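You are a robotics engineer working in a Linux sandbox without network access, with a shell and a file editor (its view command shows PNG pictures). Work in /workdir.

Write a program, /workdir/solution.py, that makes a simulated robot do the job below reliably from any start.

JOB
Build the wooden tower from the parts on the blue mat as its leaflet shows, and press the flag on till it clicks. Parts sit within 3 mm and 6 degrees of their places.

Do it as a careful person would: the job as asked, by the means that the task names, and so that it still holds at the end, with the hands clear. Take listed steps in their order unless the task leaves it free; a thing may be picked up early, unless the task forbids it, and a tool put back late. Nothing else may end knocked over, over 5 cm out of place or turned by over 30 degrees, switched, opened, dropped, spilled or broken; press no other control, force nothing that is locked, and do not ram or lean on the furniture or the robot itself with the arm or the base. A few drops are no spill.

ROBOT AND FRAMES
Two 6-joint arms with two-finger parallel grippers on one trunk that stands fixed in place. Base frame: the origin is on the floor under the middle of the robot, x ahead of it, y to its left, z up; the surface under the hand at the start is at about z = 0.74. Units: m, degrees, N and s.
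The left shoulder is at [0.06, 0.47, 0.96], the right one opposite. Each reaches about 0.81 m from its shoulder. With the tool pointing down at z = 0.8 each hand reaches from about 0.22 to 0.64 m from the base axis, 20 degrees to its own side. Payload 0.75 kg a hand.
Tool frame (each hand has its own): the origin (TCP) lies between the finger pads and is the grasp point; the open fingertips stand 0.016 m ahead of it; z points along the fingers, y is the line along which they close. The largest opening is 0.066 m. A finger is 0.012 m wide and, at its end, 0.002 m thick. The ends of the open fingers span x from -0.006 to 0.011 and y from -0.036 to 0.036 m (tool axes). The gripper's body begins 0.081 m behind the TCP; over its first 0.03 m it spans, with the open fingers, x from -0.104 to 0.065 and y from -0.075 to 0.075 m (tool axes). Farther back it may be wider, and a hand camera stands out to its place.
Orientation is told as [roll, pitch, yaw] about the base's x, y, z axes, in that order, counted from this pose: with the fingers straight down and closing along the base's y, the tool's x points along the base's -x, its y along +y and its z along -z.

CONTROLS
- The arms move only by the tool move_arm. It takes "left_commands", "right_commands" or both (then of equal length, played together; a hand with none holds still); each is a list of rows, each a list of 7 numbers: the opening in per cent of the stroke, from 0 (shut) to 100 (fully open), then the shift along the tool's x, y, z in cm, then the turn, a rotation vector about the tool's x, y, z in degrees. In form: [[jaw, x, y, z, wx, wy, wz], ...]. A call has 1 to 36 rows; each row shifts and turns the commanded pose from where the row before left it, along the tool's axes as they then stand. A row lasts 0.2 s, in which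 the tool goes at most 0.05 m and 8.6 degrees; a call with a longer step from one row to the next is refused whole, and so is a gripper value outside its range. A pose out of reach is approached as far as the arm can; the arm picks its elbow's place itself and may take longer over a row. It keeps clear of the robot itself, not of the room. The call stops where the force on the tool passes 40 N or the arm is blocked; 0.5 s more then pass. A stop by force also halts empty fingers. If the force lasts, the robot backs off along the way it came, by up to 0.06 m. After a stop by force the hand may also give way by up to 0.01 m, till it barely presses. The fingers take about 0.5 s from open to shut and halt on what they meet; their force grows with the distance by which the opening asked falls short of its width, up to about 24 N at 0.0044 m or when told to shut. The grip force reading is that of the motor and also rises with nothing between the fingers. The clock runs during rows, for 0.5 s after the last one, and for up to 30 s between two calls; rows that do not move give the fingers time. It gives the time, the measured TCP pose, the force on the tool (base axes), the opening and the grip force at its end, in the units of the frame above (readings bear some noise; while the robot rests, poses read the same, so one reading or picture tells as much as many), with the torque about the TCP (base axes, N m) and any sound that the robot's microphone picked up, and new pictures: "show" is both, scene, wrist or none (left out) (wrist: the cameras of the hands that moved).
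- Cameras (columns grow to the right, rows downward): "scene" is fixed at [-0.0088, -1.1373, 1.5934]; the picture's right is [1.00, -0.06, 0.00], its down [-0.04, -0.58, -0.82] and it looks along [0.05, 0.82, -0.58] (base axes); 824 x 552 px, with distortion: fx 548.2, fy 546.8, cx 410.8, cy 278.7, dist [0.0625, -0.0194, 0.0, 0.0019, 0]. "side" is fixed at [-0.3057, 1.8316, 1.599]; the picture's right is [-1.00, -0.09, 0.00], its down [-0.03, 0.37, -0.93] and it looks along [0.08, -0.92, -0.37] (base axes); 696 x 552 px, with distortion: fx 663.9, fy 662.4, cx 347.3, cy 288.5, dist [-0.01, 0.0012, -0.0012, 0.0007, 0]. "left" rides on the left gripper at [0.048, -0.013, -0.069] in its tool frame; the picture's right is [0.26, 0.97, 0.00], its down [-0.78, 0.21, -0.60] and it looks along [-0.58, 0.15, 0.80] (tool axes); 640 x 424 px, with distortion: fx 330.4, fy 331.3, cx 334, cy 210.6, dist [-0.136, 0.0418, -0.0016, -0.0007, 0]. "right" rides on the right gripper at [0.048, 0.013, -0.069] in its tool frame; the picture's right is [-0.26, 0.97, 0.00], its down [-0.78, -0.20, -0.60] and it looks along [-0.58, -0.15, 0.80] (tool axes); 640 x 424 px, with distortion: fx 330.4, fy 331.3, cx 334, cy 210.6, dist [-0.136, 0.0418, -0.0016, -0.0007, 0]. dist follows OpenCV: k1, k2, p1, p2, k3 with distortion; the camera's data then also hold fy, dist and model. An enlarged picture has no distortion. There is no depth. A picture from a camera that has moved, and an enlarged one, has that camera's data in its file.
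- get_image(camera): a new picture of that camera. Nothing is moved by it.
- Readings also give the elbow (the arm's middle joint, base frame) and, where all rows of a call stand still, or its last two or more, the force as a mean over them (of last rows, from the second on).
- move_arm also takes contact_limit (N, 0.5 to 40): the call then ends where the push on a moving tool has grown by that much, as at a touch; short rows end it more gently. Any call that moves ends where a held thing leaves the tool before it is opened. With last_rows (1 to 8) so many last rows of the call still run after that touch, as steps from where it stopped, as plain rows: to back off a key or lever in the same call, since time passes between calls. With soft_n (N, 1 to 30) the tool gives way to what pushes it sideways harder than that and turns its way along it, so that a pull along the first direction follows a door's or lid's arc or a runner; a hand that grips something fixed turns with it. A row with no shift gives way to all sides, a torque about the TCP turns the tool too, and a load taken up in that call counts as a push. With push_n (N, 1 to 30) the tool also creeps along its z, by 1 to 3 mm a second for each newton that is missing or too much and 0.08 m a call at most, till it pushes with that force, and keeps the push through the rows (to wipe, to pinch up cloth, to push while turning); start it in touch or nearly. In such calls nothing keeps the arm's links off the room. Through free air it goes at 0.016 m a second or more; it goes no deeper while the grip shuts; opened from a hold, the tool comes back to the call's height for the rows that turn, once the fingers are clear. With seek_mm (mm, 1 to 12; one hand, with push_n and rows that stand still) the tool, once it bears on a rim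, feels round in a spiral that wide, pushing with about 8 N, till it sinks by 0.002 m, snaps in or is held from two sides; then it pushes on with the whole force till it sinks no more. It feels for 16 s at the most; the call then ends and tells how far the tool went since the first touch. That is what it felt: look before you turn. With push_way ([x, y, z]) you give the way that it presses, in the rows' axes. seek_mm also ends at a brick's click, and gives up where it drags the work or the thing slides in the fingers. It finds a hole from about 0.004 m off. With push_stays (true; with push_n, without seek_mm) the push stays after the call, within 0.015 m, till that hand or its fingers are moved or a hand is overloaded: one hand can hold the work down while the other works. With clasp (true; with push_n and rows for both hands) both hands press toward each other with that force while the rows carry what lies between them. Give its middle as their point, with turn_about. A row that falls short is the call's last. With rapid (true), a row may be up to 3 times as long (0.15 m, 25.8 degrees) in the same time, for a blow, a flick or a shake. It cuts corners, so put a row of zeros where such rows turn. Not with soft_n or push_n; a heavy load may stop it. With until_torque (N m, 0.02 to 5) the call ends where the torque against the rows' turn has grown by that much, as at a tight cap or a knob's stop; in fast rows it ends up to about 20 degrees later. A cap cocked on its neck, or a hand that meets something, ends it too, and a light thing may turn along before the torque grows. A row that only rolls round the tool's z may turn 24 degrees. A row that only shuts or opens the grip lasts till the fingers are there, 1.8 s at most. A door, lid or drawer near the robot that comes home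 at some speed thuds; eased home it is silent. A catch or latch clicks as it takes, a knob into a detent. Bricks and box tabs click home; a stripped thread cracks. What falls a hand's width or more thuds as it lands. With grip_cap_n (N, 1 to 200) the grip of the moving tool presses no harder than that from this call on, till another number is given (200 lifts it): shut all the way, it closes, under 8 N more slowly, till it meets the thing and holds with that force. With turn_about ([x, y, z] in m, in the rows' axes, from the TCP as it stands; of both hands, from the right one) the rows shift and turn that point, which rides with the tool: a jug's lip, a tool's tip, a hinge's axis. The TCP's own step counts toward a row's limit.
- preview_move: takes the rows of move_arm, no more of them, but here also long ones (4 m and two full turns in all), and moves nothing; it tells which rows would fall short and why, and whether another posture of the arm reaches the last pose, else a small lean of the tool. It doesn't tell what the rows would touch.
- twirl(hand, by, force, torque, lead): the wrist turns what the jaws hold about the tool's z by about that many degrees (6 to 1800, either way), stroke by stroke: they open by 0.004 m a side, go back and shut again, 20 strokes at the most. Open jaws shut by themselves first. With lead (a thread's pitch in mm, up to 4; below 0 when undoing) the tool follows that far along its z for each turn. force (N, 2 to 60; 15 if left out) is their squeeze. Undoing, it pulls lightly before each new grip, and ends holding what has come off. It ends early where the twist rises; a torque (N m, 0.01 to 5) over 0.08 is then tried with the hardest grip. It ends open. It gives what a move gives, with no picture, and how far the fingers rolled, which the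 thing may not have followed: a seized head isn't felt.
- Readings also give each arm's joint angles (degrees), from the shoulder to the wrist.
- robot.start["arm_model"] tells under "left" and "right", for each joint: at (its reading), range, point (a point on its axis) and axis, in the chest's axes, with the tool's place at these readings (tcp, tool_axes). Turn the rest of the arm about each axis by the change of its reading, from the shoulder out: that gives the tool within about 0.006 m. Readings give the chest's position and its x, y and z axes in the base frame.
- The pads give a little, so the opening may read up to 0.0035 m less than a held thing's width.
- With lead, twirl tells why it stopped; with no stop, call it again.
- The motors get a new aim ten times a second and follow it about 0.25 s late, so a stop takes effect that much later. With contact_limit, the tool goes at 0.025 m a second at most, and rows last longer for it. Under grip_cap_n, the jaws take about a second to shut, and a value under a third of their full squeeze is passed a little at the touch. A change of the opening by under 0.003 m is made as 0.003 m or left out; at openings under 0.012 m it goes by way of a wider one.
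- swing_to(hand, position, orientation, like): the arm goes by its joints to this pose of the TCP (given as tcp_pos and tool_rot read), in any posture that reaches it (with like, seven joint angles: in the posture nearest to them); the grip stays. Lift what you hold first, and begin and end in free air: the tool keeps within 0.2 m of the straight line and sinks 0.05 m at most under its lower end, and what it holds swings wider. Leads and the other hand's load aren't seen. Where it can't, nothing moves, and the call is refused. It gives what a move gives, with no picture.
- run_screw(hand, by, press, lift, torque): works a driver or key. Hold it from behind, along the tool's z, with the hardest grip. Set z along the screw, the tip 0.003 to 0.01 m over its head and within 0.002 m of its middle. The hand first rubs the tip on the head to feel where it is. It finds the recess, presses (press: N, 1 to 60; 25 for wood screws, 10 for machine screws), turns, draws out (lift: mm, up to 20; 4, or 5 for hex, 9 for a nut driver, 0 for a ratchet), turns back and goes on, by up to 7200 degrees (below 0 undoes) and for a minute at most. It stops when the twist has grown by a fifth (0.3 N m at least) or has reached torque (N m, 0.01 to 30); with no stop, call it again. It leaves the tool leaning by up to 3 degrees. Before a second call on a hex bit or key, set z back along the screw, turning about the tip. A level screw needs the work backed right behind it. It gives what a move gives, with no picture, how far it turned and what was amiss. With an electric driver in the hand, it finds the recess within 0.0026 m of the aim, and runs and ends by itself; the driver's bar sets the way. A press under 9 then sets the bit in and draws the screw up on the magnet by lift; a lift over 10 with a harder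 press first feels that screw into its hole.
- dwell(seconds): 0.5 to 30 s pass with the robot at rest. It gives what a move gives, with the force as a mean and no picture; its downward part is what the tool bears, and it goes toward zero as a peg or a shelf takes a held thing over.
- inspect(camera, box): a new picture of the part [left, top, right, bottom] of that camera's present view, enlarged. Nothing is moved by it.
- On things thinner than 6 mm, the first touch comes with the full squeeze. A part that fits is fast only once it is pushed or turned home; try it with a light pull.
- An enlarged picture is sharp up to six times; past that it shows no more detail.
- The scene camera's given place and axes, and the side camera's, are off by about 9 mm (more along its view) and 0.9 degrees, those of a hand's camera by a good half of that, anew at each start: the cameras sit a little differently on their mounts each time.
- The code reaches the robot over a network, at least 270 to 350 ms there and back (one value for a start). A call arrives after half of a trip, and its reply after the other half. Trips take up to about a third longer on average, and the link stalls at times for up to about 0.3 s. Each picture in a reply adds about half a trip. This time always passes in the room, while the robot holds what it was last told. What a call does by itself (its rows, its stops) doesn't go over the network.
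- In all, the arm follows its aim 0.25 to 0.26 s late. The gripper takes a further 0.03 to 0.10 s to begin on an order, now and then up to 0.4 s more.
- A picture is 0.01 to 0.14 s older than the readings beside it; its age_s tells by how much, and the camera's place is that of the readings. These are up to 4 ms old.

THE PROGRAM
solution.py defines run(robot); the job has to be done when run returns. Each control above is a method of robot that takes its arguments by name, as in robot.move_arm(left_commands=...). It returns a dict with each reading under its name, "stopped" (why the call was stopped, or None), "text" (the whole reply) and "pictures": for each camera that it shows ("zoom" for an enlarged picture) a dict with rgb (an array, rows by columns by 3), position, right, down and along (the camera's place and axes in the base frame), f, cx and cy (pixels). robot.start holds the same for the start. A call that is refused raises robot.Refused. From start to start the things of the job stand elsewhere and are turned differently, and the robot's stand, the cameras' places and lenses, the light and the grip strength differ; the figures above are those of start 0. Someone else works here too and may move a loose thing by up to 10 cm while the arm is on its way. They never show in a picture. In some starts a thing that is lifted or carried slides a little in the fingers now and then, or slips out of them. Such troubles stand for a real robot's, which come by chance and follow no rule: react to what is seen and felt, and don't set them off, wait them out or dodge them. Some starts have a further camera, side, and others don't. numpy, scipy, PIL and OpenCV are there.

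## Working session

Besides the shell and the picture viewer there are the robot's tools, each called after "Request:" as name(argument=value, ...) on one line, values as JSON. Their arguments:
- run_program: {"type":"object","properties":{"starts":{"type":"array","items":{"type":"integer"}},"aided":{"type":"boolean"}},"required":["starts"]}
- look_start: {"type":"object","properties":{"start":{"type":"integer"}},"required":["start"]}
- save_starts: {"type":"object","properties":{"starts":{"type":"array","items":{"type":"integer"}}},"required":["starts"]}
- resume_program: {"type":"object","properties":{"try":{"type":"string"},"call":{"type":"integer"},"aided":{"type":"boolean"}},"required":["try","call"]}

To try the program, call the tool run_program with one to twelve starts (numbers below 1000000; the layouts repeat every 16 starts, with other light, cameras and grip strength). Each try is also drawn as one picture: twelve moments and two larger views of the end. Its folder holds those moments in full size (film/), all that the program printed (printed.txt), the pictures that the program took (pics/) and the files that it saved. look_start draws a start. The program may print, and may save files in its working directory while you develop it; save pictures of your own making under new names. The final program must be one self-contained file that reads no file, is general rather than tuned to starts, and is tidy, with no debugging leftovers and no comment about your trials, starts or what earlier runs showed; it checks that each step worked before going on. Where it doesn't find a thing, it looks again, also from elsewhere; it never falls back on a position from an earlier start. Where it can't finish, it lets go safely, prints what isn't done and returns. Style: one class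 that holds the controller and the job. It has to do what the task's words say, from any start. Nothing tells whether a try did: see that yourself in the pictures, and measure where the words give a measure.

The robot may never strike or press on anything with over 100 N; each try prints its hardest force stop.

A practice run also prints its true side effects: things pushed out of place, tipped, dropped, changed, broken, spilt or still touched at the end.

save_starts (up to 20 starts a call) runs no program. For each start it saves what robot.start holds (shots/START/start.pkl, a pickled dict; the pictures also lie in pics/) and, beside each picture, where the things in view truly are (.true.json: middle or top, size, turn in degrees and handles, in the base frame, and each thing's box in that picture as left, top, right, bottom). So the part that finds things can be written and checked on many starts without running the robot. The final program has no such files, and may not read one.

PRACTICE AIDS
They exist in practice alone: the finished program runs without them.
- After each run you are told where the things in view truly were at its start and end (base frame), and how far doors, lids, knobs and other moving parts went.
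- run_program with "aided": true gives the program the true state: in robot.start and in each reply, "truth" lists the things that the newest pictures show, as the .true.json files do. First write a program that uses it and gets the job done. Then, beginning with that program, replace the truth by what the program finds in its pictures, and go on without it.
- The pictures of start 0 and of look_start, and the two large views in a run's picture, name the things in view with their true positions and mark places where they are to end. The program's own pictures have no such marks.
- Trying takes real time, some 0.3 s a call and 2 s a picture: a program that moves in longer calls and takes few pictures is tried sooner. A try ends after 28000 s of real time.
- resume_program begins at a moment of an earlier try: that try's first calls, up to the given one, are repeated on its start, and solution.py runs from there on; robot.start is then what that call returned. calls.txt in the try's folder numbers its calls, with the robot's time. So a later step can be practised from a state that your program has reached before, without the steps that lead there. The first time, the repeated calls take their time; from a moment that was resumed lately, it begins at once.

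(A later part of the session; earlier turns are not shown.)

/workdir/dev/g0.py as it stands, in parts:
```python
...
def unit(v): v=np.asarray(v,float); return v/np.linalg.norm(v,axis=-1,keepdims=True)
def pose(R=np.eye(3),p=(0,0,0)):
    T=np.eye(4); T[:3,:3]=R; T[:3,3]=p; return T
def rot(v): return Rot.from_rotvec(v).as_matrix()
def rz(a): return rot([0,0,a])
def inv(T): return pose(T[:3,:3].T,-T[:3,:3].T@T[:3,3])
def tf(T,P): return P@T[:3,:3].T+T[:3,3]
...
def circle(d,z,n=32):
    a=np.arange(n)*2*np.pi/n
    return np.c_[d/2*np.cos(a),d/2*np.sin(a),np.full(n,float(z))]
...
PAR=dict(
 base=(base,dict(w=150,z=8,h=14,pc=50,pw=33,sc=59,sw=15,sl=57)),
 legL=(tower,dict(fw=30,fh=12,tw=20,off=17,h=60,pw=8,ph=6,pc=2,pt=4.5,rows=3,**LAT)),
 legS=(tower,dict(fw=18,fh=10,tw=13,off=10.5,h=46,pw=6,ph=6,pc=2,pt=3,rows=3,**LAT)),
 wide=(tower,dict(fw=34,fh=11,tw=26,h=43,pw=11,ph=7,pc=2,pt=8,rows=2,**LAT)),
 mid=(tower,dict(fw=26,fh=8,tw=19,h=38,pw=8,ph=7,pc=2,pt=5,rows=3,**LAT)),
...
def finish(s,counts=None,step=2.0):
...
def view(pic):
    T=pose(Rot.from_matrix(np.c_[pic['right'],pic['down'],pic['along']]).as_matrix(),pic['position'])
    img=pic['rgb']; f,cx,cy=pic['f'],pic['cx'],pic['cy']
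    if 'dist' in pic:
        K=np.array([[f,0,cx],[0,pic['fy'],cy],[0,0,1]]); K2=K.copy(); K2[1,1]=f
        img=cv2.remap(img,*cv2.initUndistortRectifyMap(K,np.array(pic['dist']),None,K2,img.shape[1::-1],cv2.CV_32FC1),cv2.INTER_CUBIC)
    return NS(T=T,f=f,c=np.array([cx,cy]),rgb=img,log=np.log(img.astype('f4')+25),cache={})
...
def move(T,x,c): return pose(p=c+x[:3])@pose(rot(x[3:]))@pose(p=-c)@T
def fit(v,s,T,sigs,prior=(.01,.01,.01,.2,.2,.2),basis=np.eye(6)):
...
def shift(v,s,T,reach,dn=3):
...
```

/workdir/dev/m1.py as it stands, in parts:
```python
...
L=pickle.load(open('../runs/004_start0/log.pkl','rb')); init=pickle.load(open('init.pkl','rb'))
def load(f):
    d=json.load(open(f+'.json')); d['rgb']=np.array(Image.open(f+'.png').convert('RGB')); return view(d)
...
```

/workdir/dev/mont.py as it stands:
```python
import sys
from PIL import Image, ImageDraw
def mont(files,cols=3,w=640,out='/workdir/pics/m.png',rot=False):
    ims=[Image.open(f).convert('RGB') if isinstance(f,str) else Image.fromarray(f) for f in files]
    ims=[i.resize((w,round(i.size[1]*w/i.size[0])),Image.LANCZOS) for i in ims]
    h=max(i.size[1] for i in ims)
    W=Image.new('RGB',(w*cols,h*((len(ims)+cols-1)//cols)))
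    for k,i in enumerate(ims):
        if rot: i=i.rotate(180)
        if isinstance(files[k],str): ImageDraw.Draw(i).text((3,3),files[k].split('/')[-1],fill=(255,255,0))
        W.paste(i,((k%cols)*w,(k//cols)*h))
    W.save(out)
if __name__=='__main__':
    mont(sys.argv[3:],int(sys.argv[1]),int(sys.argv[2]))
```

View /workdir/pics/m.png

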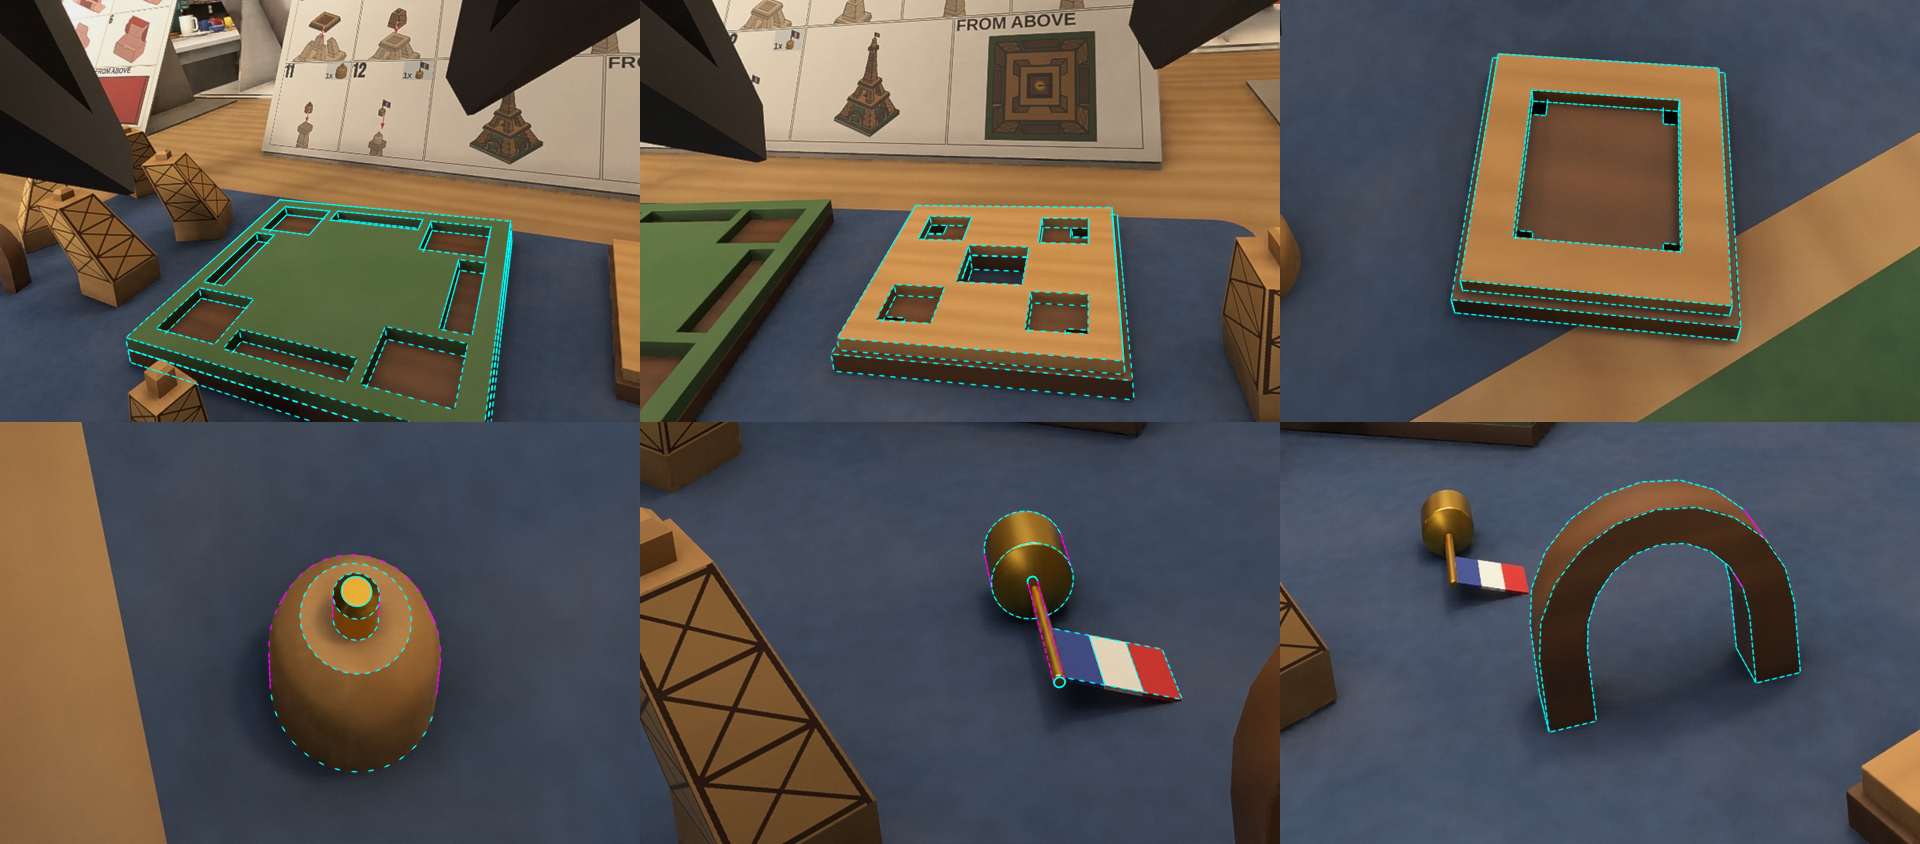

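```bash
cd /workdir/dev; cat > k0.py <<'E'
from g0 import *
import pickle
D=np.diag([-1.,1,-1])
def tool(r,h): return pose(Rot.from_euler('xyz',r[h+'_tool_rot'],degrees=True).as_matrix()@D,r[h+'_tcp_pos'])
IDX=[0,1,3,4,5,6]
def joints(r,h): return np.radians(np.array(r[h+'_joint angles'])[IDX])
def arm(st,h):
    m=st['arm_model'][h]; ch=np.array(st['chest position'])
    return NS(q0=np.radians(np.array(m['at'])[IDX]),ax=unit(np.array(m['axis'])[IDX]),pt=np.array(m['point'])[IDX]+ch,T=pose(Rot.from_matrix(np.array(m['tool_axes']).T).as_matrix(),np.array(m['tcp'])+ch))
def fk(a,q,full=False):
    T=np.eye(4); ax=[];pt=[];Ts=[]
    for k in range(6):
        ax.append(T[:3,:3]@a.ax[k]); pt.append(tf(T,a.pt[k]))
        R=rot(a.ax[k]*(q[k]-a.q0[k])); T=T@pose(R,a.pt[k]-R@a.pt[k]); Ts.append(T)
    return (T@a.T,np.array(ax),np.array(pt)) if full else T@a.T
def tw(T): return np.r_[T[:3,3],Rot.from_matrix(T[:3,:3]).as_rotvec()]
def ex(x): return pose(rot(x[3:]),x[:3])
def grav(a,q):
    T,ax,pt=fk(a,q,True)
    com=[(pt[1]*.3+pt[2]*.7,1,.8),((pt[2]+pt[4])/2,2,.75),(tf(T,np.array([-.02,0,-.12])),5,.7)]
    tau=np.zeros(6)
    for c,k,m in com:
        for j in range(k+1): tau[j]+=ax[j]@np.cross(c-pt[j],[0,0,-9.81*m])
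    return tau
E
cat > k1.py <<'E'
from k0 import *
from m1 import *
from scipy.optimize import least_squares
st=pickle.load(open('../shots/0/start.pkl','rb'))
old=pickle.load(open('obs.pkl','rb'))
tg={0:((0.533,-0.097),-84),1:((0.568,-0.262),-88),2:((0.531,-0.361),96),3:((0.36,-0.345),147),4:((0.374,-0.262),128),6:((0.339,-0.179),66),10:((0.487,0.033),90),11:((0.518,0.142),-22),13:((0.40,0.149),-16),14:((0.307,0.128),-170)}
data=[]
for j,(name,inst,T0) in enumerate(init):
    if name in('flag','dome') or j==22: continue
    s=finish(PAR[name][0](PAR[name][1]),step=1.5 if name not in('base','deckL') else 3); v=view(L[j][3]['pictures']['zoom']); c=[]
    for T1 in (T0,old[name,j]):
        for k in range(6):
            T=move(T1,np.r_[unit(T1[:3,3])*np.random.randn()*.006,np.random.randn(3)*.03]*(k>0),tf(T1,s.c)); c.append(fit(v,s,shift(v,s,T,30,2)[0],[4,3,2,2,1.5,1]))
    T,q=max(c,key=lambda a:a[1]); data.append((j,name,inst,L[j][1],{k:x for k,x in L[j][2].items() if k!='pictures'},v.T,T,s.c))
pickle.dump(data,open('armdata.pkl','wb'))
E
python3 k1.py; cat > k2.py <<'E'
from k0 import *
from scipy.optimize import least_squares
np.set_printoptions(suppress=True,linewidth=150,precision=2)
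st=pickle.load(open('../shots/0/start.pkl','rb')); data=pickle.load(open('armdata.pkl','rb'))
tg={0:((0.533,-0.097),-84),1:((0.568,-0.262),-88),2:((0.531,-0.361),96),3:((0.36,-0.345),147),4:((0.374,-0.262),128),6:((0.339,-0.179),66),10:((0.487,0.033),90),11:((0.518,0.142),-22),13:((0.40,0.149),-16),14:((0.307,0.128),-170)}
U=np.array([1000]*3+[57.3]*3)
for h in('right','left'):
    a=arm(st,h); dd=[d for d in data if d[3]==h and d[2] in tg]
    E=np.array([tw(inv(tool(d[4],h))@fk(a,joints(d[4],h)))*U for d in dd]); print(h,'fk-vs-read',E.mean(0),E.std(0))
    C=np.array([tw(inv(tool(d[4],h))@d[5])*U for d in dd]); print('cam in tool',C.mean(0),C.std(0)); X=ex(C.mean(0)/U)
    rows=[]
    for d in dd:
        p,y=tg[d[2]]; R=rz(np.radians(y)); W=pose(R,np.r_[p,.741]-R@(d[7]*[1,1,0])); rows.append((joints(d[4],h),W,d[6],d[7],d[5],grav(a,joints(d[4],h))))
        true=W@inv(d[6])@inv(X); e=tw(inv(tool(d[4],h))@true)*U; Rw=tool(d[4],h)[:3,:3]
        print('%2d %6s'%d[:2],np.degrees(joints(d[4],h)).round(0),'tool',e.round(1),'world',(Rw@e[:3]).round(1),(Rw@e[3:]).round(1))
    for mode in('X','q','qX','qXg'):
        def res(x):
            out=[]
            for q,W,T,c,V,g in rows:
                dq=x[:6]*('q' in mode)+x[12:18]*g*('g' in mode)
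                P=V@inv(X)@inv(fk(a,q))@fk(a,q+dq)@X@ex(x[6:12]*('X' in mode))@T
                out.append(np.r_[(tf(P,c)-tf(W,c))*1000,Rot.from_matrix(P[:3,:3]@W[:3,:3].T).as_rotvec()*57.3*2])
            return np.r_[np.ravel(out),x*5]
        r=least_squares(res,np.zeros(18)); print(mode,r.fun[:-18].reshape(-1,6).std(0)/[1,1,1,2,2,2],np.degrees(r.x[:6]),r.x[6:12]*U,np.degrees(r.x[12:]))
E
python3 k2.py
```

```text
right fk-vs-read [-0.05 -0.02 -0.16 -0.01 -0.02 -0.02] [0.21 0.26 0.21 0.04 0.04 0.05]
cam in tool [ 48.16  13.   -69.25 -25.66 -33.35 100.84] [0.36 0.24 0.24 0.06 0.03 0.05]
 0   base [ 46.  46.  49. -13.  78.  60.] tool [ 1.8  5.8  1.7  1.6 -3.2 -4.2] world [-0.1  5.9 -2.2] [-3.2 -2.5  3.8]
 1   base [ 40.  10. 127.  23.  -1. -21.] tool [ 4.6  9.9  3.5 -0.9  0.  -6.4] world [-7.   7.2 -5.6] [-3.  -2.5  5.2]
 2   base [ 32.  42.  57.  13.  74. -59.] tool [ 2.6  3.2  5.1  1.   2.9 -4.3] world [-3.3 -1.2 -5.6] [-2.9 -2.   3.9]
 3  deckL [ 30.  35.  73. -14.  66.  63.] tool [ 0.5  5.8 -0.8  1.2 -2.7 -4.8] world [2.  5.5 0.6] [-3.3 -1.3  4.4]
 4  deckL [ 24.   6. 135.  17.  -6. -15.] tool [ 2.6 11.9  1.9 -1.1 -0.1 -6.5] world [-4.9 10.9 -3.2] [-3.5 -1.5  5.4]
 5  deckL [ 16.  32.  77.  14.  64. -62.] tool [ 2.9  3.8  3.2  0.7  2.6 -4.9] world [-4.3 -0.7 -3.8] [-3.  -1.   4.6]
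 6   wide [ 20.  25.  92. -15.  56.  64.] tool [ 1.6  6.   0.2  1.  -2.6 -5.2] world [ 2.4  5.7 -0.7] [-3.4 -0.7  4.8]
 7   wide [ 15.   0. 143.  11.  -8.  -9.] tool [ 2.3 13.   2.3 -1.3  0.2 -6.4] world [-2.9 12.7 -3.3] [-3.5 -0.6  5.4]
 8   wide [  7.  24.  95.  15.  55. -65.] tool [ 2.8  5.1  4.1  0.7  2.3 -5.1] world [-5.3  0.8 -4.6] [-2.9 -0.8  4.8]
 9  deckS [ 35.  -1. 130. -18.  46.  75.] tool [-0.5  6.6 -0.7  0.9 -2.7 -5.2] world [3.4 5.7 0.7] [-3.2 -1.4  4.8]
10  deckS [ 11.  -3. 132.  18.  46. -74.] tool [ 4.8  4.3  1.5  0.1  2.  -5. ] world [-5.4 -2.8 -2.6] [-2.3 -0.7  4.8]
11   arch [ 44.   7. 119. -17.  48.  71.] tool [-0.8  5.7 -0.7  0.5 -2.  -5. ] world [2.2 5.3 0.9] [-2.2 -1.4  4.7]
12   arch [ 38. -21. 165.  18.  -9. -15.] tool [-1.7 10.9  0.5 -1.1  1.3 -6.2] world [-4.7 10.   0.8] [-3.7 -0.9  5.2]
13   arch [ 24.   6. 121.  17.  48. -70.] tool [ 2.5  5.4  1.7  0.4  2.8 -4.9] world [-5.6 -1.4 -2.2] [-3.  -1.3  4.6]
17   legS [ 56.  11. 112. -16.  51.  69.] tool [-0.3  5.5  2.1  0.6 -2.5 -5.4] world [ 1.2  5.4 -2. ] [-2.1 -2.3  5.1]
18   legS [ 49. -17. 160.  17.  -8. -14.] tool [ 2.9  9.1  3.3 -1.5  0.  -6.2] world [-6.4  6.5 -4.4] [-2.3 -2.4  5.4]
19   legS [ 38.   9. 115.  17.  50. -69.] tool [ 4.2  4.   5.1  0.4  2.3 -4.8] world [-3.7 -3.2 -6. ] [-2.1 -1.9  4.6]
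X [4.17 6.09 3.09 1.04 1.15 0.98] [0. 0. 0. 0. 0. 0.] [ 0.84 -3.61 -0.14  0.09  3.25 -4.16] [0. 0. 0. 0. 0. 0.]
q [1.75 1.93 1.55 0.4  0.26 0.33] [ 1.55  0.35  0.09 -3.67 -0.28 -1.34] [0. 0. 0. 0. 0. 0.] [0. 0. 0. 0. 0. 0.]
qX [0.61 0.62 1.24 0.28 0.32 0.3 ] [ 0.97  0.41 -0.29 -3.14  0.07 -1.15] [ 2.62 -2.46 -1.19 -0.    0.72 -0.91] [0. 0. 0. 0. 0. 0.]
qXg [0.6  0.55 1.17 0.29 0.28 0.3 ] [ 0.99  1.14 -0.74 -3.18  0.06 -1.13] [ 2.54 -1.59 -2.59 -0.03  0.72 -0.88] [ 0.   -0.07  0.1  -0.52 -0.45 -0.3 ]
left fk-vs-read [-0.11  0.03 -0.23  0.   -0.    0.  ] [0.25 0.33 0.27 0.04 0.04 0.06]
cam in tool [ 47.82 -12.77 -69.34 -31.13 -23.97  72.46] [0.22 0.18 0.31 0.04 0.04 0.04]
28   legL [ 40.  48.  47.  13.  77. -57.] tool [-1.2  6.  -1.9  1.4 -2.  -0.7] world [ 6.  -1.2  2. ] [-1.8  1.7  0.3]
29   legL [ 47.  16. 117. -20.   4.  21.] tool [-1.5  9.8  0.7 -0.2  0.  -2.5] world [8.1 5.8 0.6] [-1.1  1.2  2. ]
30   legL [ 52.  52.  41. -13.  80.  57.] tool [-1.2  5.5  1.6  0.9  1.8 -0.8] world [ 1.1  5.6 -1.1] [-1.2  1.7  0.6]
31   legL [ 30.  36.  69.  13.  67. -60.] tool [-1.6  4.5 -1.   0.3 -1.9 -1.3] world [ 4.6 -0.9  1.3] [-1.9  0.5  1.2]
32   legL [ 37.   9. 128.  15.  -1. -14.] tool [-0.1  8.6  0.5 -0.6 -0.7 -2.2] world [ 5.4  6.6 -0.4] [-1.3  0.1  1.9]
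33   legL [ 42.  38.  66. -13.  68.  60.] tool [ 0.6  6.3  1.8  1.1  1.2 -1. ] world [-1.7  6.1 -1.8] [-1.6  0.8  0.7]
37   legS [ 36.  20.  99.  15.  55. -65.] tool [-1.9  4.2 -0.5  0.3 -1.6 -1.6] world [ 4.1 -2.   0.9] [-1.5  0.7  1.5]
38   legS [ 46.  -5. 147.  13.  -7. -12.] tool [-1.6  8.7  0.7 -0.9  0.2 -2.2] world [7.2 5.2 0.6] [-0.6  0.7  2.2]
39   legS [ 51.  21.  97. -15.  56.  66.] tool [ 1.   6.7  2.6  0.8  1.3 -1.3] world [-1.1  6.7 -2.7] [-1.3  1.2  1. ]
40   arch [ 46.  13. 111.  16.  50. -68.] tool [-2.9  5.2 -3.6  0.4 -1.5 -1.9] world [ 4.6 -3.1  4.2] [-1.3  1.2  1.8]
41   arch [ 57. -11. 156.  13. -10. -11.] tool [-4.5  9.9 -3.5 -0.4  0.8 -2.1] world [8.5 5.2 5.6] [-0.1  1.5  1.8]
42   arch [ 63.  14. 108. -16.  51.  68.] tool [-15.9   9.8   5.5   2.2   8.7  -2.2] world [17.4  8.6 -1.2] [-2.1  8.8  1.7]
X [3.01 2.93 2.4  0.89 2.31 0.76] [0. 0. 0. 0. 0. 0.] [ 4.39  4.12  2.72  0.51  0.97 -1.36] [0. 0. 0. 0. 0. 0.]
q [1.36 2.44 1.38 0.5  2.01 0.33] [-1.24  0.11 -0.26  2.59  0.17 -1.12] [0. 0. 0. 0. 0. 0.] [0. 0. 0. 0. 0. 0.]
qX [0.88 0.89 1.27 0.44 2.01 0.23] [-0.81 -0.11  0.15  2.2  -0.12 -0.22] [ 3.7   3.68  2.73  0.58 -0.23  0.08] [0. 0. 0. 0. 0. 0.]
qXg [0.96 0.77 1.19 0.47 2.   0.22] [-0.82 -0.69  0.51  2.2  -0.09 -0.23] [ 3.7   2.94  3.56  0.72 -0.21  0.12] [ 0.    0.05 -0.08 -0.09 -0.06 -0.61]
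```

```bash
cd /workdir
cat > dev/kin.py <<'E'
import numpy as np, pickle
from scipy.spatial.transform import Rotation as Rot
D=np.diag([-1.,1,-1])
def pose(R=np.eye(3),p=(0,0,0)):
    T=np.eye(4); T[:3,:3]=R; T[:3,3]=p; return T
def rot(v): return Rot.from_rotvec(v).as_matrix()
def inv(T): return pose(T[:3,:3].T,-T[:3,:3].T@T[:3,3])
def tw(T): return np.r_[T[:3,3],Rot.from_matrix(T[:3,:3]).as_rotvec()]
def tool(r,h): return pose(Rot.from_euler('xyz',r[h+'_tool_rot'],degrees=True).as_matrix()@D,r[h+'_tcp_pos'])
def rpy(R): return Rot.from_matrix(R@D).as_euler('xyz',degrees=True).tolist()
SG={'right':np.ones(6),'left':np.array([-1,1,1,-1,1,-1.])}
SH={'right':np.array([.06,-.47,.96]),'left':np.array([.06,.47,.96])}
R0=np.array([[0,0,1.],[0,1,0],[-1,0,0]])
def qread(r,h): return np.radians(np.array(r[h+'_joint angles'])[[0,1,3,4,5,6]])*SG[h]
def fk(h,q):
    A=rot([0,0,q[0]])@rot([0,q[1],0]); p=SH[h]+A@[.06,0,.3]; B=A@rot([0,q[2]-np.pi/2,0]); p=p+B@[.3,0,0]
    C=B@rot([q[3],0,0])@rot([0,q[4],0])@rot([q[5],0,0]); return pose(C@R0,p+C@[.2,0,0])
def jac(h,q):
    T=fk(h,q); J=np.zeros((6,6))
    for k in range(6):
        U=fk(h,q+np.eye(6)[k]*1e-6); J[:3,k]=(U[:3,3]-T[:3,3])/1e-6; J[3:,k]=Rot.from_matrix(U[:3,:3]@T[:3,:3].T).as_rotvec()/1e-6
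    return J
def fuse(h,r):
    q=qread(r,h); T=fk(h,q); U=tool(r,h); e=np.r_[U[:3,3]-T[:3,3],Rot.from_matrix(U[:3,:3]@T[:3,:3].T).as_rotvec()]
    W=1/np.array([1e-4]*3+[8e-4]*3); J=jac(h,q)*W[:,None]
    return q+np.linalg.solve(J.T@J+np.eye(6)/1e-3**2,J.T@(e*W))
def rows(h,q0,q1,n,jaw=100):
    Ts=[fk(h,q0+(q1-q0)*k/n) for k in range(n+1)]
    return [[jaw]+(tw(inv(a)@b)*([100]*3+[180/np.pi]*3)).tolist() for a,b in zip(Ts,Ts[1:])]
E
cat dev/kin.py > solution.py; cat >> solution.py <<'E'
def run(robot):
    rng=np.random.default_rng(0); log=[]
    for Q in ([[10,35,60,10,60,20],[-10,35,60,10,60,20]],[[20,55,25,-25,50,-40],[-20,10,110,25,50,40]]):
        q={h:np.radians(x) for h,x in zip(('right','left'),Q)}
        for h in q:
            T=fk(h,q[h]); r=robot.swing_to(hand=h,position=T[:3,3].tolist(),orientation=rpy(T[:3,:3])); print(T[:3,3],r[h+'_tcp_pos'],r[h+'_joint angles'])
        home={h:q[h].copy() for h in q}
        for k in range(110):
            cmd={}
            if k<20: d=np.radians(.1)*np.ones(6)
            elif k<45: d=-np.radians(.1)*np.ones(6)
            elif k<50: d=np.zeros(6)
            n=1 if k<50 else int(rng.choice([1,2,5]))
            for h in q:
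                if k>=50: d=home[h]+np.radians(rng.normal(size=6)*(.4 if k%10 else 1))-q[h] if k%2==0 else np.radians(rng.normal(size=6)*.1)
                cmd[h+'_commands']=rows(h,q[h],q[h]+d,n); q[h]=q[h]+d
            r=robot.move_arm(**cmd); r.pop('pictures',0); log.append((dict(q),n,r))
    pickle.dump(log,open('log.pkl','wb'))
E
```

```text
(no output)
```

Request:
run_program(starts=[0], aided=true)

```text
start 0: the program ran to its end; ended at 301 s after 224 calls; force stops 0; side effects: none; picture: runs/005_start0/film.png
truly, at the start (base frame, m): tower base middle [0.533, -0.097, 0.747], turned -84.0 degrees; large tower leg middle [0.558, 0.03, 0.773], turned -66.0 degrees; large tower leg middle [0.601, 0.135, 0.773], turned -17.0 degrees; large tower leg middle [0.487, 0.033, 0.773], turned -90.0 degrees; large tower leg middle [0.518, 0.142, 0.773], turned 158.0 degrees; tower arch middle [0.374, -0.262, 0.762], turned 128.0 degrees; tower arch middle [0.307, 0.128, 0.762], turned -170.0 degrees; tower arch middle [0.458, 0.114, 0.762], turned -74.0 degrees; tower arch middle [0.282, 0.233, 0.762], turned 124.0 degrees; large tower deck middle [0.568, -0.262, 0.746], turned -88.0 degrees; small tower leg middle [0.299, 0.076, 0.766], turned -161.0 degrees; small tower leg middle [0.339, -0.179, 0.766], turned -114.0 degrees; small tower leg middle [0.4, 0.149, 0.766], turned 164.0 degrees; small tower leg middle [0.375, -0.037, 0.766], turned -93.0 degrees; small tower deck middle [0.36, -0.345, 0.746], turned 147.0 degrees; wide tower shaft middle [0.531, -0.361, 0.765], turned 96.0 degrees
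truly, at the end (base frame, m): tower base middle [0.533, -0.097, 0.747], turned -84.0 degrees; large tower leg middle [0.558, 0.03, 0.773], turned -66.0 degrees; large tower leg middle [0.601, 0.135, 0.773], turned -17.0 degrees; large tower leg middle [0.487, 0.033, 0.773], turned -90.0 degrees; large tower leg middle [0.518, 0.142, 0.773], turned 158.0 degrees; tower arch middle [0.374, -0.262, 0.762], turned 128.0 degrees; tower arch middle [0.307, 0.128, 0.762], turned -170.0 degrees; tower arch middle [0.458, 0.114, 0.762], turned -74.0 degrees; tower arch middle [0.282, 0.233, 0.762], turned 124.0 degrees; large tower deck middle [0.568, -0.262, 0.746], turned -88.0 degrees; small tower leg middle [0.299, 0.076, 0.766], turned -161.0 degrees; small tower leg middle [0.339, -0.179, 0.766], turned -114.0 degrees; small tower leg middle [0.4, 0.149, 0.766], turned 164.0 degrees; small tower leg middle [0.375, -0.037, 0.766], turned -93.0 degrees; small tower deck middle [0.36, -0.345, 0.746], turned 147.0 degrees; wide tower shaft middle [0.531, -0.361, 0.765], turned 96.0 degrees
[ 0.6504219  -0.33535196  0.96654411] [0.6455, -0.3384, 0.9535] [9.8, 35.6, 0.0, 61.1, 10.0, 60.3, 20.2]
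[0.66086745 0.39459159 0.96654411] [0.6552, 0.3959, 0.9531] [10.0, 35.5, 0.0, 61.3, -9.9, 60.2, -19.4]
[ 0.76466182 -0.28242838  1.02059714] [0.7638, -0.2851, 1.0025] [19.8, 55.6, 0.0, 26.3, -25.0, 50.1, -39.3]
[0.47014207 0.38962481 0.91049323] [0.4693, 0.3915, 0.8998] [19.7, 11.7, 0.0, 109.7, -24.7, 50.3, -40.0]
```

```bash
cd /workdir/dev; cat > plot.py <<'E'
import numpy as np, cv2
def plot(series,W=480,H=260,title='',dots=False):
    img=np.full((H,W,3),255,np.uint8); C=[(200,0,0),(0,130,0),(0,0,220),(200,120,0),(150,0,150),(0,150,150)]
    X=np.concatenate([s[0] for s in series]); Y=np.concatenate([s[1] for s in series]); x0,x1,y0,y1=X.min(),X.max()+1e-9,Y.min(),Y.max()+1e-9
    f=lambda x,y:np.c_[45+(x-x0)/(x1-x0)*(W-55),H-20-(y-y0)/(y1-y0)*(H-40)].astype(np.int32)
    for y in np.linspace(y0,y1,5):
        p=f(np.array([x0,x1]),np.array([y,y])); cv2.line(img,tuple(p[0]),tuple(p[1]),(220,220,220)); cv2.putText(img,'%.2f'%y,(0,int(p[0,1])+4),0,.4,(0,0,0))
    cv2.putText(img,'%.2f .. %.2f  %s'%(x0,x1,title),(50,H-4),0,.4,(0,0,0))
    for (x,y),c in zip(series,C):
        p=f(np.array(x),np.array(y))
        if not dots: cv2.polylines(img,[p],False,c,1,cv2.LINE_AA)
        for a in p: cv2.circle(img,tuple(a),2 if dots else 1,c,-1)
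    return img
E
cat > f0.py <<'E'
from kin import *; from plot import plot; from mont import mont
L=pickle.load(open('../runs/005_start0/log.pkl','rb')); ims=[]
for part in (L[:110],):
  for h in('right','left'):
    qc=np.degrees([l[0][h] for l in part]); q=np.degrees([fuse(h,l[2]) for l in part]); t=np.arange(len(q))
    for j in range(6): ims.append(plot([(t,qc[:,j]),(t,q[:,j])],title=h+str(j)))
    if h=='right':
      for j in range(6): ims.append(plot([(np.clip(np.diff(q[:,j])[50:],-.5,.5),(qc-q)[51:,j]),(np.diff(q[:,j])[:45],(qc-q)[1:46,j])],title=h+str(j),dots=True))
mont(ims[:12],3,480)
E
python3 f0.py; tail -5 ../runs/005_start0/calls.txt
```

```text
220 294.1 s move_arm
221 296.0 s move_arm
222 297.9 s move_arm
223 299.2 s move_arm
224 300.3 s move_arm
```

View /workdir/pics/m.png

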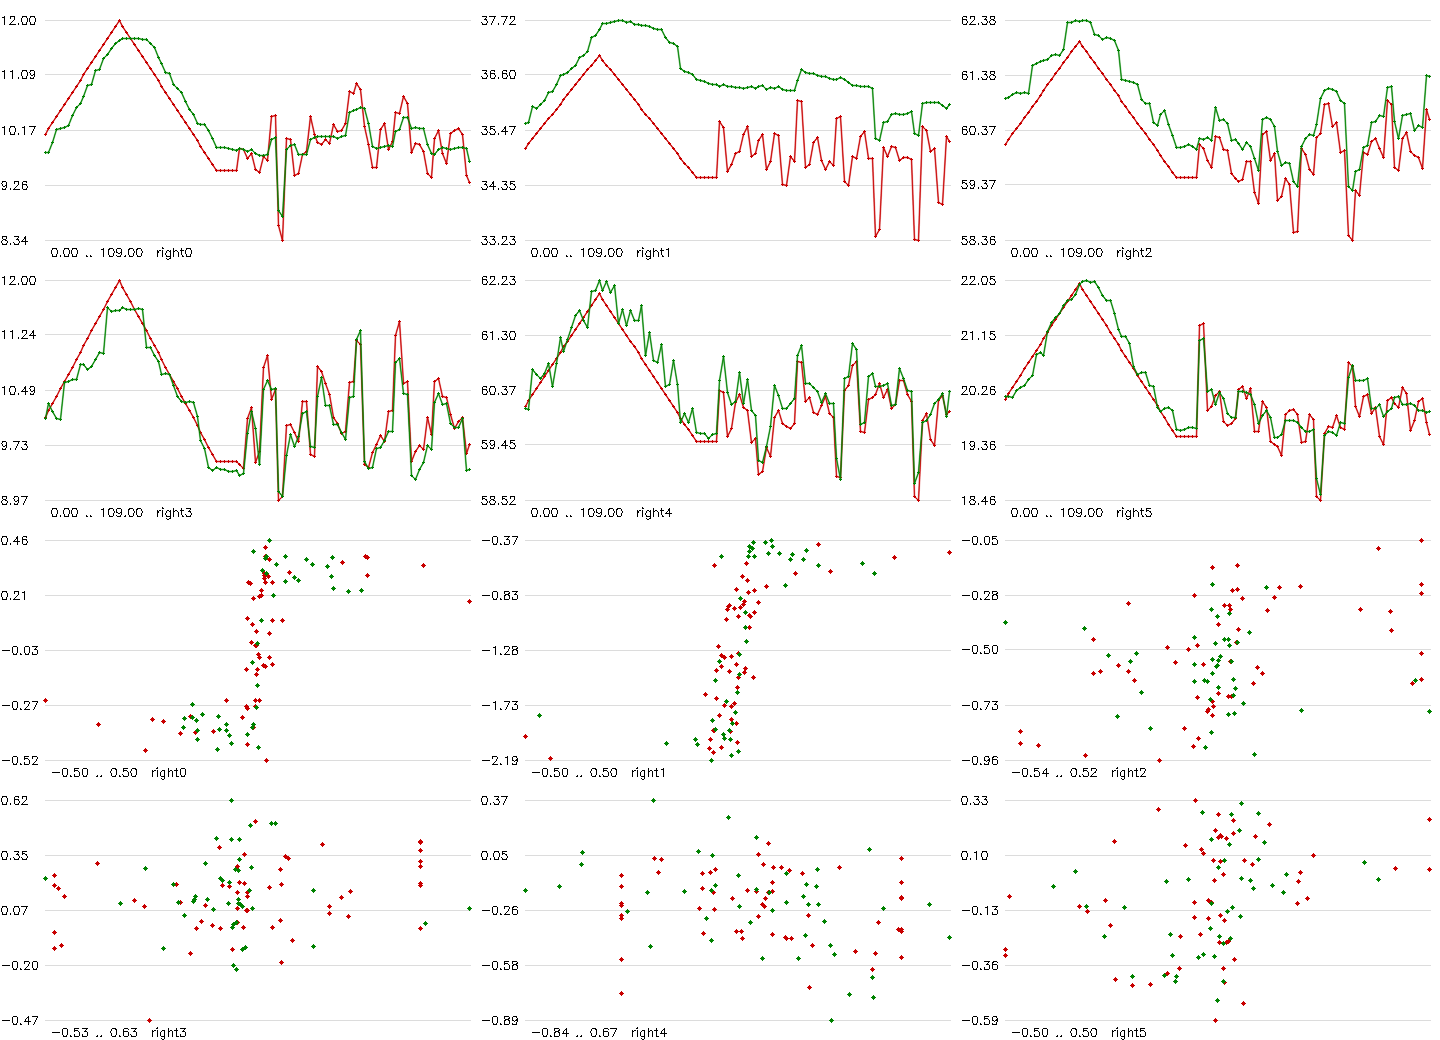

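```bash
cd /workdir/dev; cat > f1.py <<'E'
from kin import *; from plot import plot; from mont import mont
np.set_printoptions(suppress=True,linewidth=170,precision=2)
L=pickle.load(open('../runs/005_start0/log.pkl','rb')); ims=[]
for part,h in ((L[:110],'left'),(L[110:],'right'),(L[110:],'left')):
    qc=np.degrees([l[0][h] for l in part]); q=np.degrees([fuse(h,l[2]) for l in part]); t=np.arange(len(q))
    ims.append(plot([(t[:50],(qc-q)[:50,j]) for j in range(3)],title=h+' cmd-read 0,1,2'))
    ims.append(plot([(t[:50],(qc-q)[:50,j]) for j in range(3,6)],title=h+' cmd-read 3,4,5'))
    tau=np.array([jac(h,np.radians(a)).T@np.r_[l[2][h+'_wrist_force'],l[2][h+'_ft_torque']] for a,l in zip(q,part)])
    ims.append(plot([((qc-q)[:,j],tau[:,j]) for j in range(3)],title='tau',dots=True))
    ims.append(plot([((qc-q)[:,j],tau[:,j]) for j in range(3,6)],title='tau',dots=True))
    print([np.polyfit((qc-q)[:,j],tau[:,j],1) for j in range(6)])
mont(ims,4,480)
h='right'
for l in L[:14]: print(np.degrees(l[0][h]),l[2][h+'_joint angles'],l[2][h+'_tcp_pos'],l[2]['time'])
E
python3 f1.py
```

```text
[array([-0.74,  0.06]), array([-1.59, -1.55]), array([-3.71, -1.86]), array([-0.27, -0.01]), array([-2.17, -0.53]), array([-0.27, -0.  ])]
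[array([-1.33,  0.06]), array([-0.87, -1.3 ]), array([0.12, 0.16]), array([-0.28, -0.03]), array([-1.02, -1.15]), array([-0.04,  0.02])]
[array([-1.03, -0.07]), array([-1.86, -1.39]), array([-3.6 , -1.67]), array([-0.46,  0.02]), array([-1.58, -0.3 ]), array([-0.19, -0.01])]
[10.1 35.1 60.1 10.1 60.1 20.1] [9.8, 35.7, 0.0, 60.9, 10.1, 60.0, 20.1] [0.6471, -0.3377, 0.9539] 4.8
[10.2 35.2 60.2 10.2 60.2 20.2] [9.8, 35.7, 0.0, 60.9, 10.3, 60.0, 20.1] [0.647, -0.3372, 0.9536] 5.8
[10.3 35.3 60.3 10.3 60.3 20.3] [10.0, 36.0, 0.0, 61.0, 10.2, 60.7, 20.1] [0.6443, -0.3361, 0.9489] 6.9
[10.4 35.4 60.4 10.4 60.4 20.4] [10.2, 36.0, 0.0, 61.0, 10.1, 60.6, 20.2] [0.6439, -0.3342, 0.9491] 8.2
[10.5 35.5 60.5 10.5 60.5 20.5] [10.2, 36.1, 0.0, 61.0, 10.1, 60.5, 20.3] [0.6442, -0.334, 0.9486] 9.4
[10.6 35.6 60.6 10.6 60.6 20.6] [10.2, 36.2, 0.0, 61.0, 10.6, 60.6, 20.3] [0.6435, -0.3323, 0.9476] 10.5
[10.7 35.7 60.7 10.7 60.7 20.7] [10.2, 36.3, 0.0, 61.0, 10.6, 60.8, 20.4] [0.643, -0.332, 0.9459] 11.6
[10.8 35.8 60.8 10.8 60.8 20.8] [10.4, 36.3, 0.0, 61.5, 10.6, 60.4, 20.5] [0.6418, -0.3304, 0.9427] 12.7
[10.9 35.9 60.9 10.9 60.9 20.9] [10.5, 36.5, 0.0, 61.6, 10.6, 60.8, 20.8] [0.6401, -0.3292, 0.9407] 13.9
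[11. 36. 61. 11. 61. 21.] [10.6, 36.7, 0.0, 61.6, 10.8, 61.2, 20.8] [0.6382, -0.3281, 0.9381] 15.0
[11.1 36.1 61.1 11.1 61.1 21.1] [10.7, 36.7, 0.0, 61.6, 10.8, 61.0, 20.8] [0.6385, -0.3269, 0.9379] 16.2
[11.2 36.2 61.2 11.2 61.2 21.2] [10.9, 36.7, 0.0, 61.6, 10.8, 61.2, 21.2] [0.6374, -0.3254, 0.9372] 17.3
[11.3 36.3 61.3 11.3 61.3 21.3] [10.9, 36.8, 0.0, 61.7, 10.8, 61.4, 21.3] [0.6364, -0.3252, 0.9357] 18.4
[11.4 36.4 61.4 11.4 61.4 21.4] [11.2, 36.9, 0.0, 61.7, 10.9, 61.6, 21.4] [0.6349, -0.3226, 0.9347] 19.5
```

View /workdir/pics/m.png

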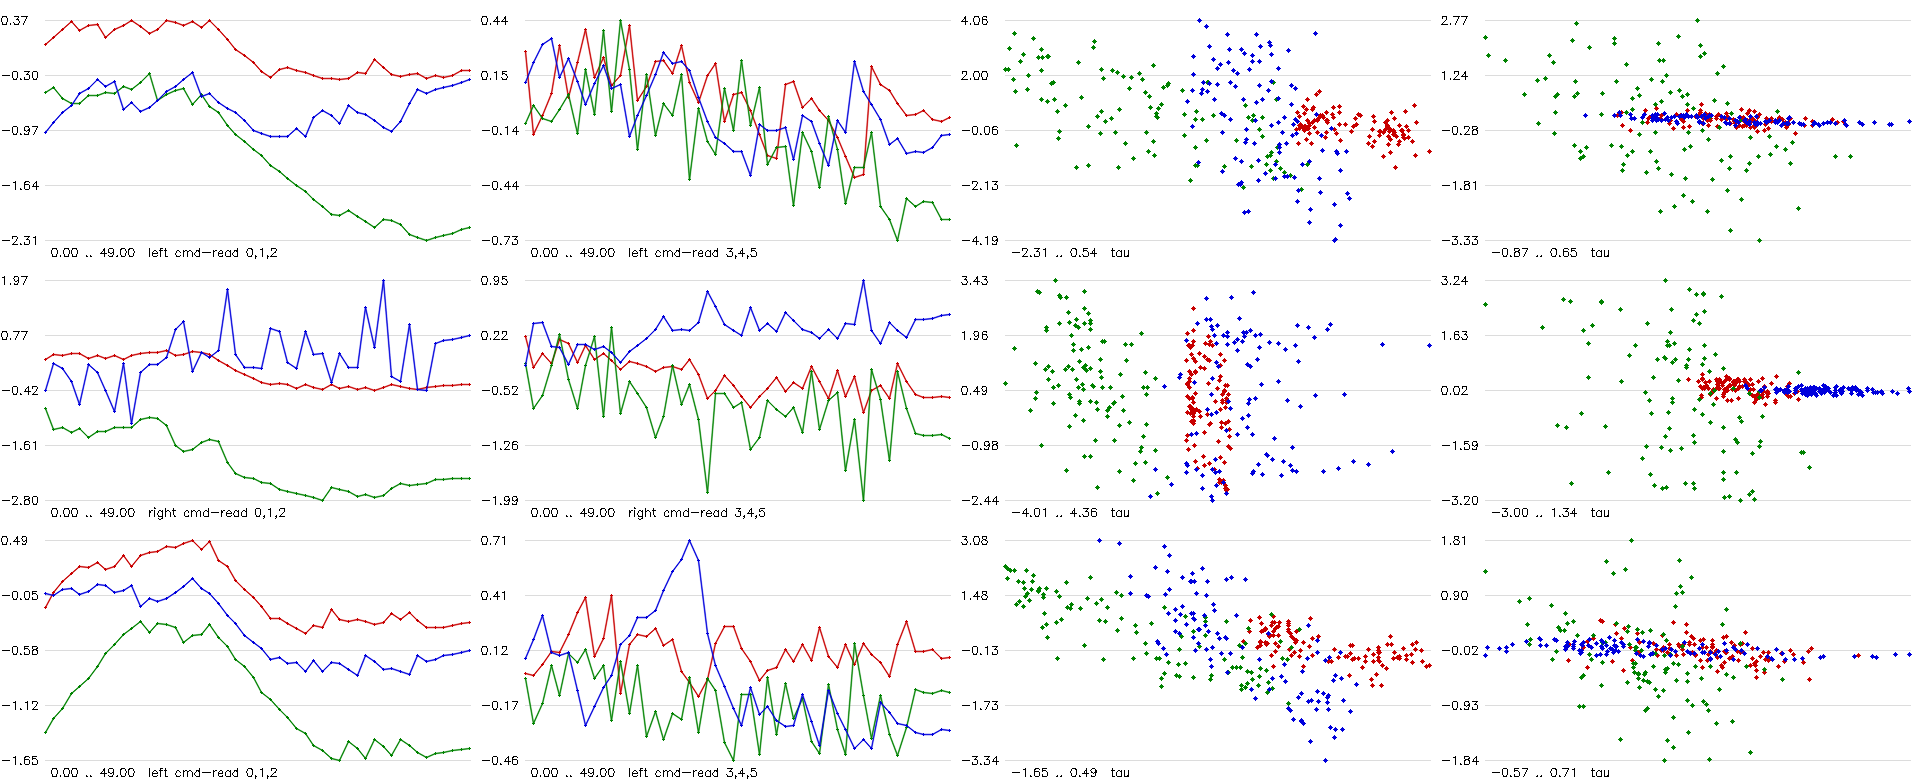

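```bash
cd /workdir; cat dev/kin.py > solution.py; cat >> solution.py <<'E'
def run(robot):
    np.set_printoptions(suppress=True,linewidth=170,precision=2)
    log=[]; h='right'; q=np.radians([25,35,60,10,45,20]); T=fk(h,q)
    robot.swing_to(hand=h,position=T[:3,3].tolist(),orientation=rpy(T[:3,:3]))
    Z=[100,0,0,0,0,0,0]
    def test(name,R,n=12,**kw):
        out=[];Q=[];t0=None
        for k in range(n):
            r=robot.move_arm(right_commands=R,**kw); out.append(tw(inv(T)@tool(r,h))*([1000]*3+[57.3]*3)); Q.append(np.degrees(fuse(h,r)-q)); t0=t0 or r['time']
            if r['stopped']: print(r['stopped'])
        out=np.array(out);Q=np.array(Q); log.append((name,out,Q))
        print('%-10s'%name,'%.1fs'%((r['time']-t0)/(n-1)),'mean',out.mean(0),'sd',out[1:].std(0),'qmean',Q.mean(0),'qsd',Q[1:].std(0))
    S=lambda z:[100,0,0,z,0,0,0]
    test('zero',[Z])
    test('tiny',[S(1e-4)])
    test('zero5',[Z]*5)
    test('1mm',[S(-.1),S(.1)])
    test('1mm+rest',[S(-.1),S(.1)]+[Z]*5)
    test('3cm',[S(-1.5),S(-1.5),S(1.5),S(1.5)])
    test('3cm+rest',[S(-1.5),S(-1.5),S(1.5),S(1.5)]+[Z]*5)
    test('3cmslow',[S(-1.5),S(-1.5)]+[S(.2)]*15)
    test('3cmvslow',[S(-1.5),S(-1.5),S(1),S(1)]+[S(.05)]*20)
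    test('3cmCL',[S(-1.5),S(-1.5),S(1.5),S(1.5)],contact_limit=20)
    amp=np.radians([.8,1.6,.8,.6,.6,.6]); R=[];p=q
    for k in range(21):
        n=q+amp*(1-k/20)*(-1)**k; R+=rows(h,p,n,1); p=n
    test('dither',R)
    R=[];p=q
    for k in range(13):
        n=q+amp*(1-k/12)*(-1)**k; R+=rows(h,p,n,1)+[Z]; p=n
    test('dither2',R)
    test('zero',[Z])
    pickle.dump(log,open('log.pkl','wb'))
E
```

```text
(no output)
```

Request:
run_program(starts=[0], aided=true)

```text
start 0: the program crashed; ended at 308 s after 122 calls; force stops 0; side effects: none; picture: runs/006_start0/film.png
truly, at the start (base frame, m): tower base middle [0.533, -0.097, 0.747], turned -84.0 degrees; large tower leg middle [0.558, 0.03, 0.773], turned -66.0 degrees; large tower leg middle [0.601, 0.135, 0.773], turned -17.0 degrees; large tower leg middle [0.487, 0.033, 0.773], turned -90.0 degrees; large tower leg middle [0.518, 0.142, 0.773], turned 158.0 degrees; tower arch middle [0.374, -0.262, 0.762], turned 128.0 degrees; tower arch middle [0.307, 0.128, 0.762], turned -170.0 degrees; tower arch middle [0.458, 0.114, 0.762], turned -74.0 degrees; tower arch middle [0.282, 0.233, 0.762], turned 124.0 degrees; large tower deck middle [0.568, -0.262, 0.746], turned -88.0 degrees; small tower leg middle [0.299, 0.076, 0.766], turned -161.0 degrees; small tower leg middle [0.339, -0.179, 0.766], turned -114.0 degrees; small tower leg middle [0.4, 0.149, 0.766], turned 164.0 degrees; small tower leg middle [0.375, -0.037, 0.766], turned -93.0 degrees; small tower deck middle [0.36, -0.345, 0.746], turned 147.0 degrees; wide tower shaft middle [0.531, -0.361, 0.765], turned 96.0 degrees
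truly, at the end (base frame, m): tower base middle [0.533, -0.097, 0.747], turned -84.0 degrees; large tower leg middle [0.558, 0.03, 0.773], turned -66.0 degrees; large tower leg middle [0.601, 0.135, 0.773], turned -17.0 degrees; large tower leg middle [0.487, 0.033, 0.773], turned -90.0 degrees; large tower leg middle [0.518, 0.142, 0.773], turned 158.0 degrees; tower arch middle [0.374, -0.262, 0.762], turned 128.0 degrees; tower arch middle [0.307, 0.128, 0.762], turned -170.0 degrees; tower arch middle [0.458, 0.114, 0.762], turned -74.0 degrees; tower arch middle [0.282, 0.233, 0.762], turned 124.0 degrees; large tower deck middle [0.568, -0.262, 0.746], turned -88.0 degrees; small tower leg middle [0.299, 0.076, 0.766], turned -161.0 degrees; small tower leg middle [0.339, -0.179, 0.766], turned -114.0 degrees; small tower leg middle [0.4, 0.149, 0.766], turned 164.0 degrees; small tower leg middle [0.375, -0.037, 0.766], turned -93.0 degrees; small tower deck middle [0.36, -0.345, 0.746], turned 147.0 degrees; wide tower shaft middle [0.531, -0.361, 0.765], turned 96.0 degrees
mean [ 9.74 -6.43  8.42  0.85  1.74  0.56] sd [0.27 0.18 0.25 0.05 0.1  0.01] qmean [-0.06  0.79  0.47  0.02  0.77  0.33] qsd [0.01 0.05 0.07 0.02 0.07 0.01]
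tiny       1.1s mean [ 9.36 -6.41  9.19  0.75  1.68  0.5 ] sd [0.04 0.19 0.13 0.02 0.01 0.02] qmean [-0.07  0.93  0.33  0.1   0.67  0.22] qsd [0.02 0.02 0.02 0.01 0.02 0.04]
zero5      1.9s mean [ 9.69 -6.64 10.11  0.77  1.69  0.49] sd [0.15 0.09 0.33 0.04 0.   0.  ] qmean [-0.07  1.06  0.28  0.1   0.63  0.2 ] qsd [0.01 0.04 0.02 0.02 0.02 0.01]
1mm        1.3s mean [ 9.98 -6.87 10.77  0.8   1.81  0.46] sd [0.09 0.06 0.03 0.   0.   0.  ] qmean [-0.07  1.14  0.25  0.13  0.65  0.13] qsd [0.   0.01 0.03 0.   0.01 0.  ]
1mm+rest   2.3s mean [ 9.83 -6.83 10.96  0.79  1.81  0.46] sd [0.04 0.01 0.12 0.   0.   0.  ] qmean [-0.08  1.21  0.14  0.13  0.7   0.13] qsd [0.   0.01 0.02 0.   0.03 0.  ]
3cm        1.7s mean [10.79 -7.87  8.51  1.02  1.75  0.21] sd [0.49 0.22 0.41 0.04 0.04 0.04] qmean [-0.08  0.58  1.01 -0.16  0.49  0.05] qsd [0.01 0.07 0.14 0.05 0.07 0.03]
3cm+rest   2.7s mean [10.82 -7.65  8.63  0.99  1.69  0.19] sd [0.36 0.13 0.49 0.01 0.04 0.04] qmean [-0.05  0.56  1.08 -0.15  0.36  0.04] qsd [0.01 0.13 0.19 0.04 0.08 0.01]
3cmslow    4.3s mean [10.68 -7.9   8.48  1.02  1.69  0.21] sd [0.31 0.18 0.25 0.04 0.04 0.02] qmean [-0.08  0.56  1.05 -0.14  0.41  0.03] qsd [0.01 0.06 0.11 0.03 0.06 0.02]
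3cmvslow   5.7s mean [10.49 -7.71  8.39  1.    1.64  0.19] sd [0.52 0.28 0.24 0.05 0.06 0.02] qmean [-0.07  0.56  1.03 -0.17  0.39  0.03] qsd [0.02 0.09 0.17 0.04 0.06 0.02]
3cmCL      3.3s mean [10.73 -7.98  8.28  1.03  1.72  0.18] sd [0.36 0.33 0.3  0.06 0.03 0.04] qmean [-0.09  0.53  1.09 -0.16  0.44  0.02] qsd [0.01 0.08 0.15 0.04 0.07 0.03]
Traceback (most recent call last):
  File "solution.py", line 56, in run
    test('dither',R)
    ~~~~^^^^^^^^^^^^
  File "solution.py", line 38, in test
    r=robot.move_arm(right_commands=R,**kw); out.append(tw(inv(T)@tool(r,h))*([1000]*3+[57.3]*3)); Q.append(np.degrees(fuse(h,r)-q)); t0=t0 or r['time']
Refused: row 2 steps farther than a row can; nothing moved
```

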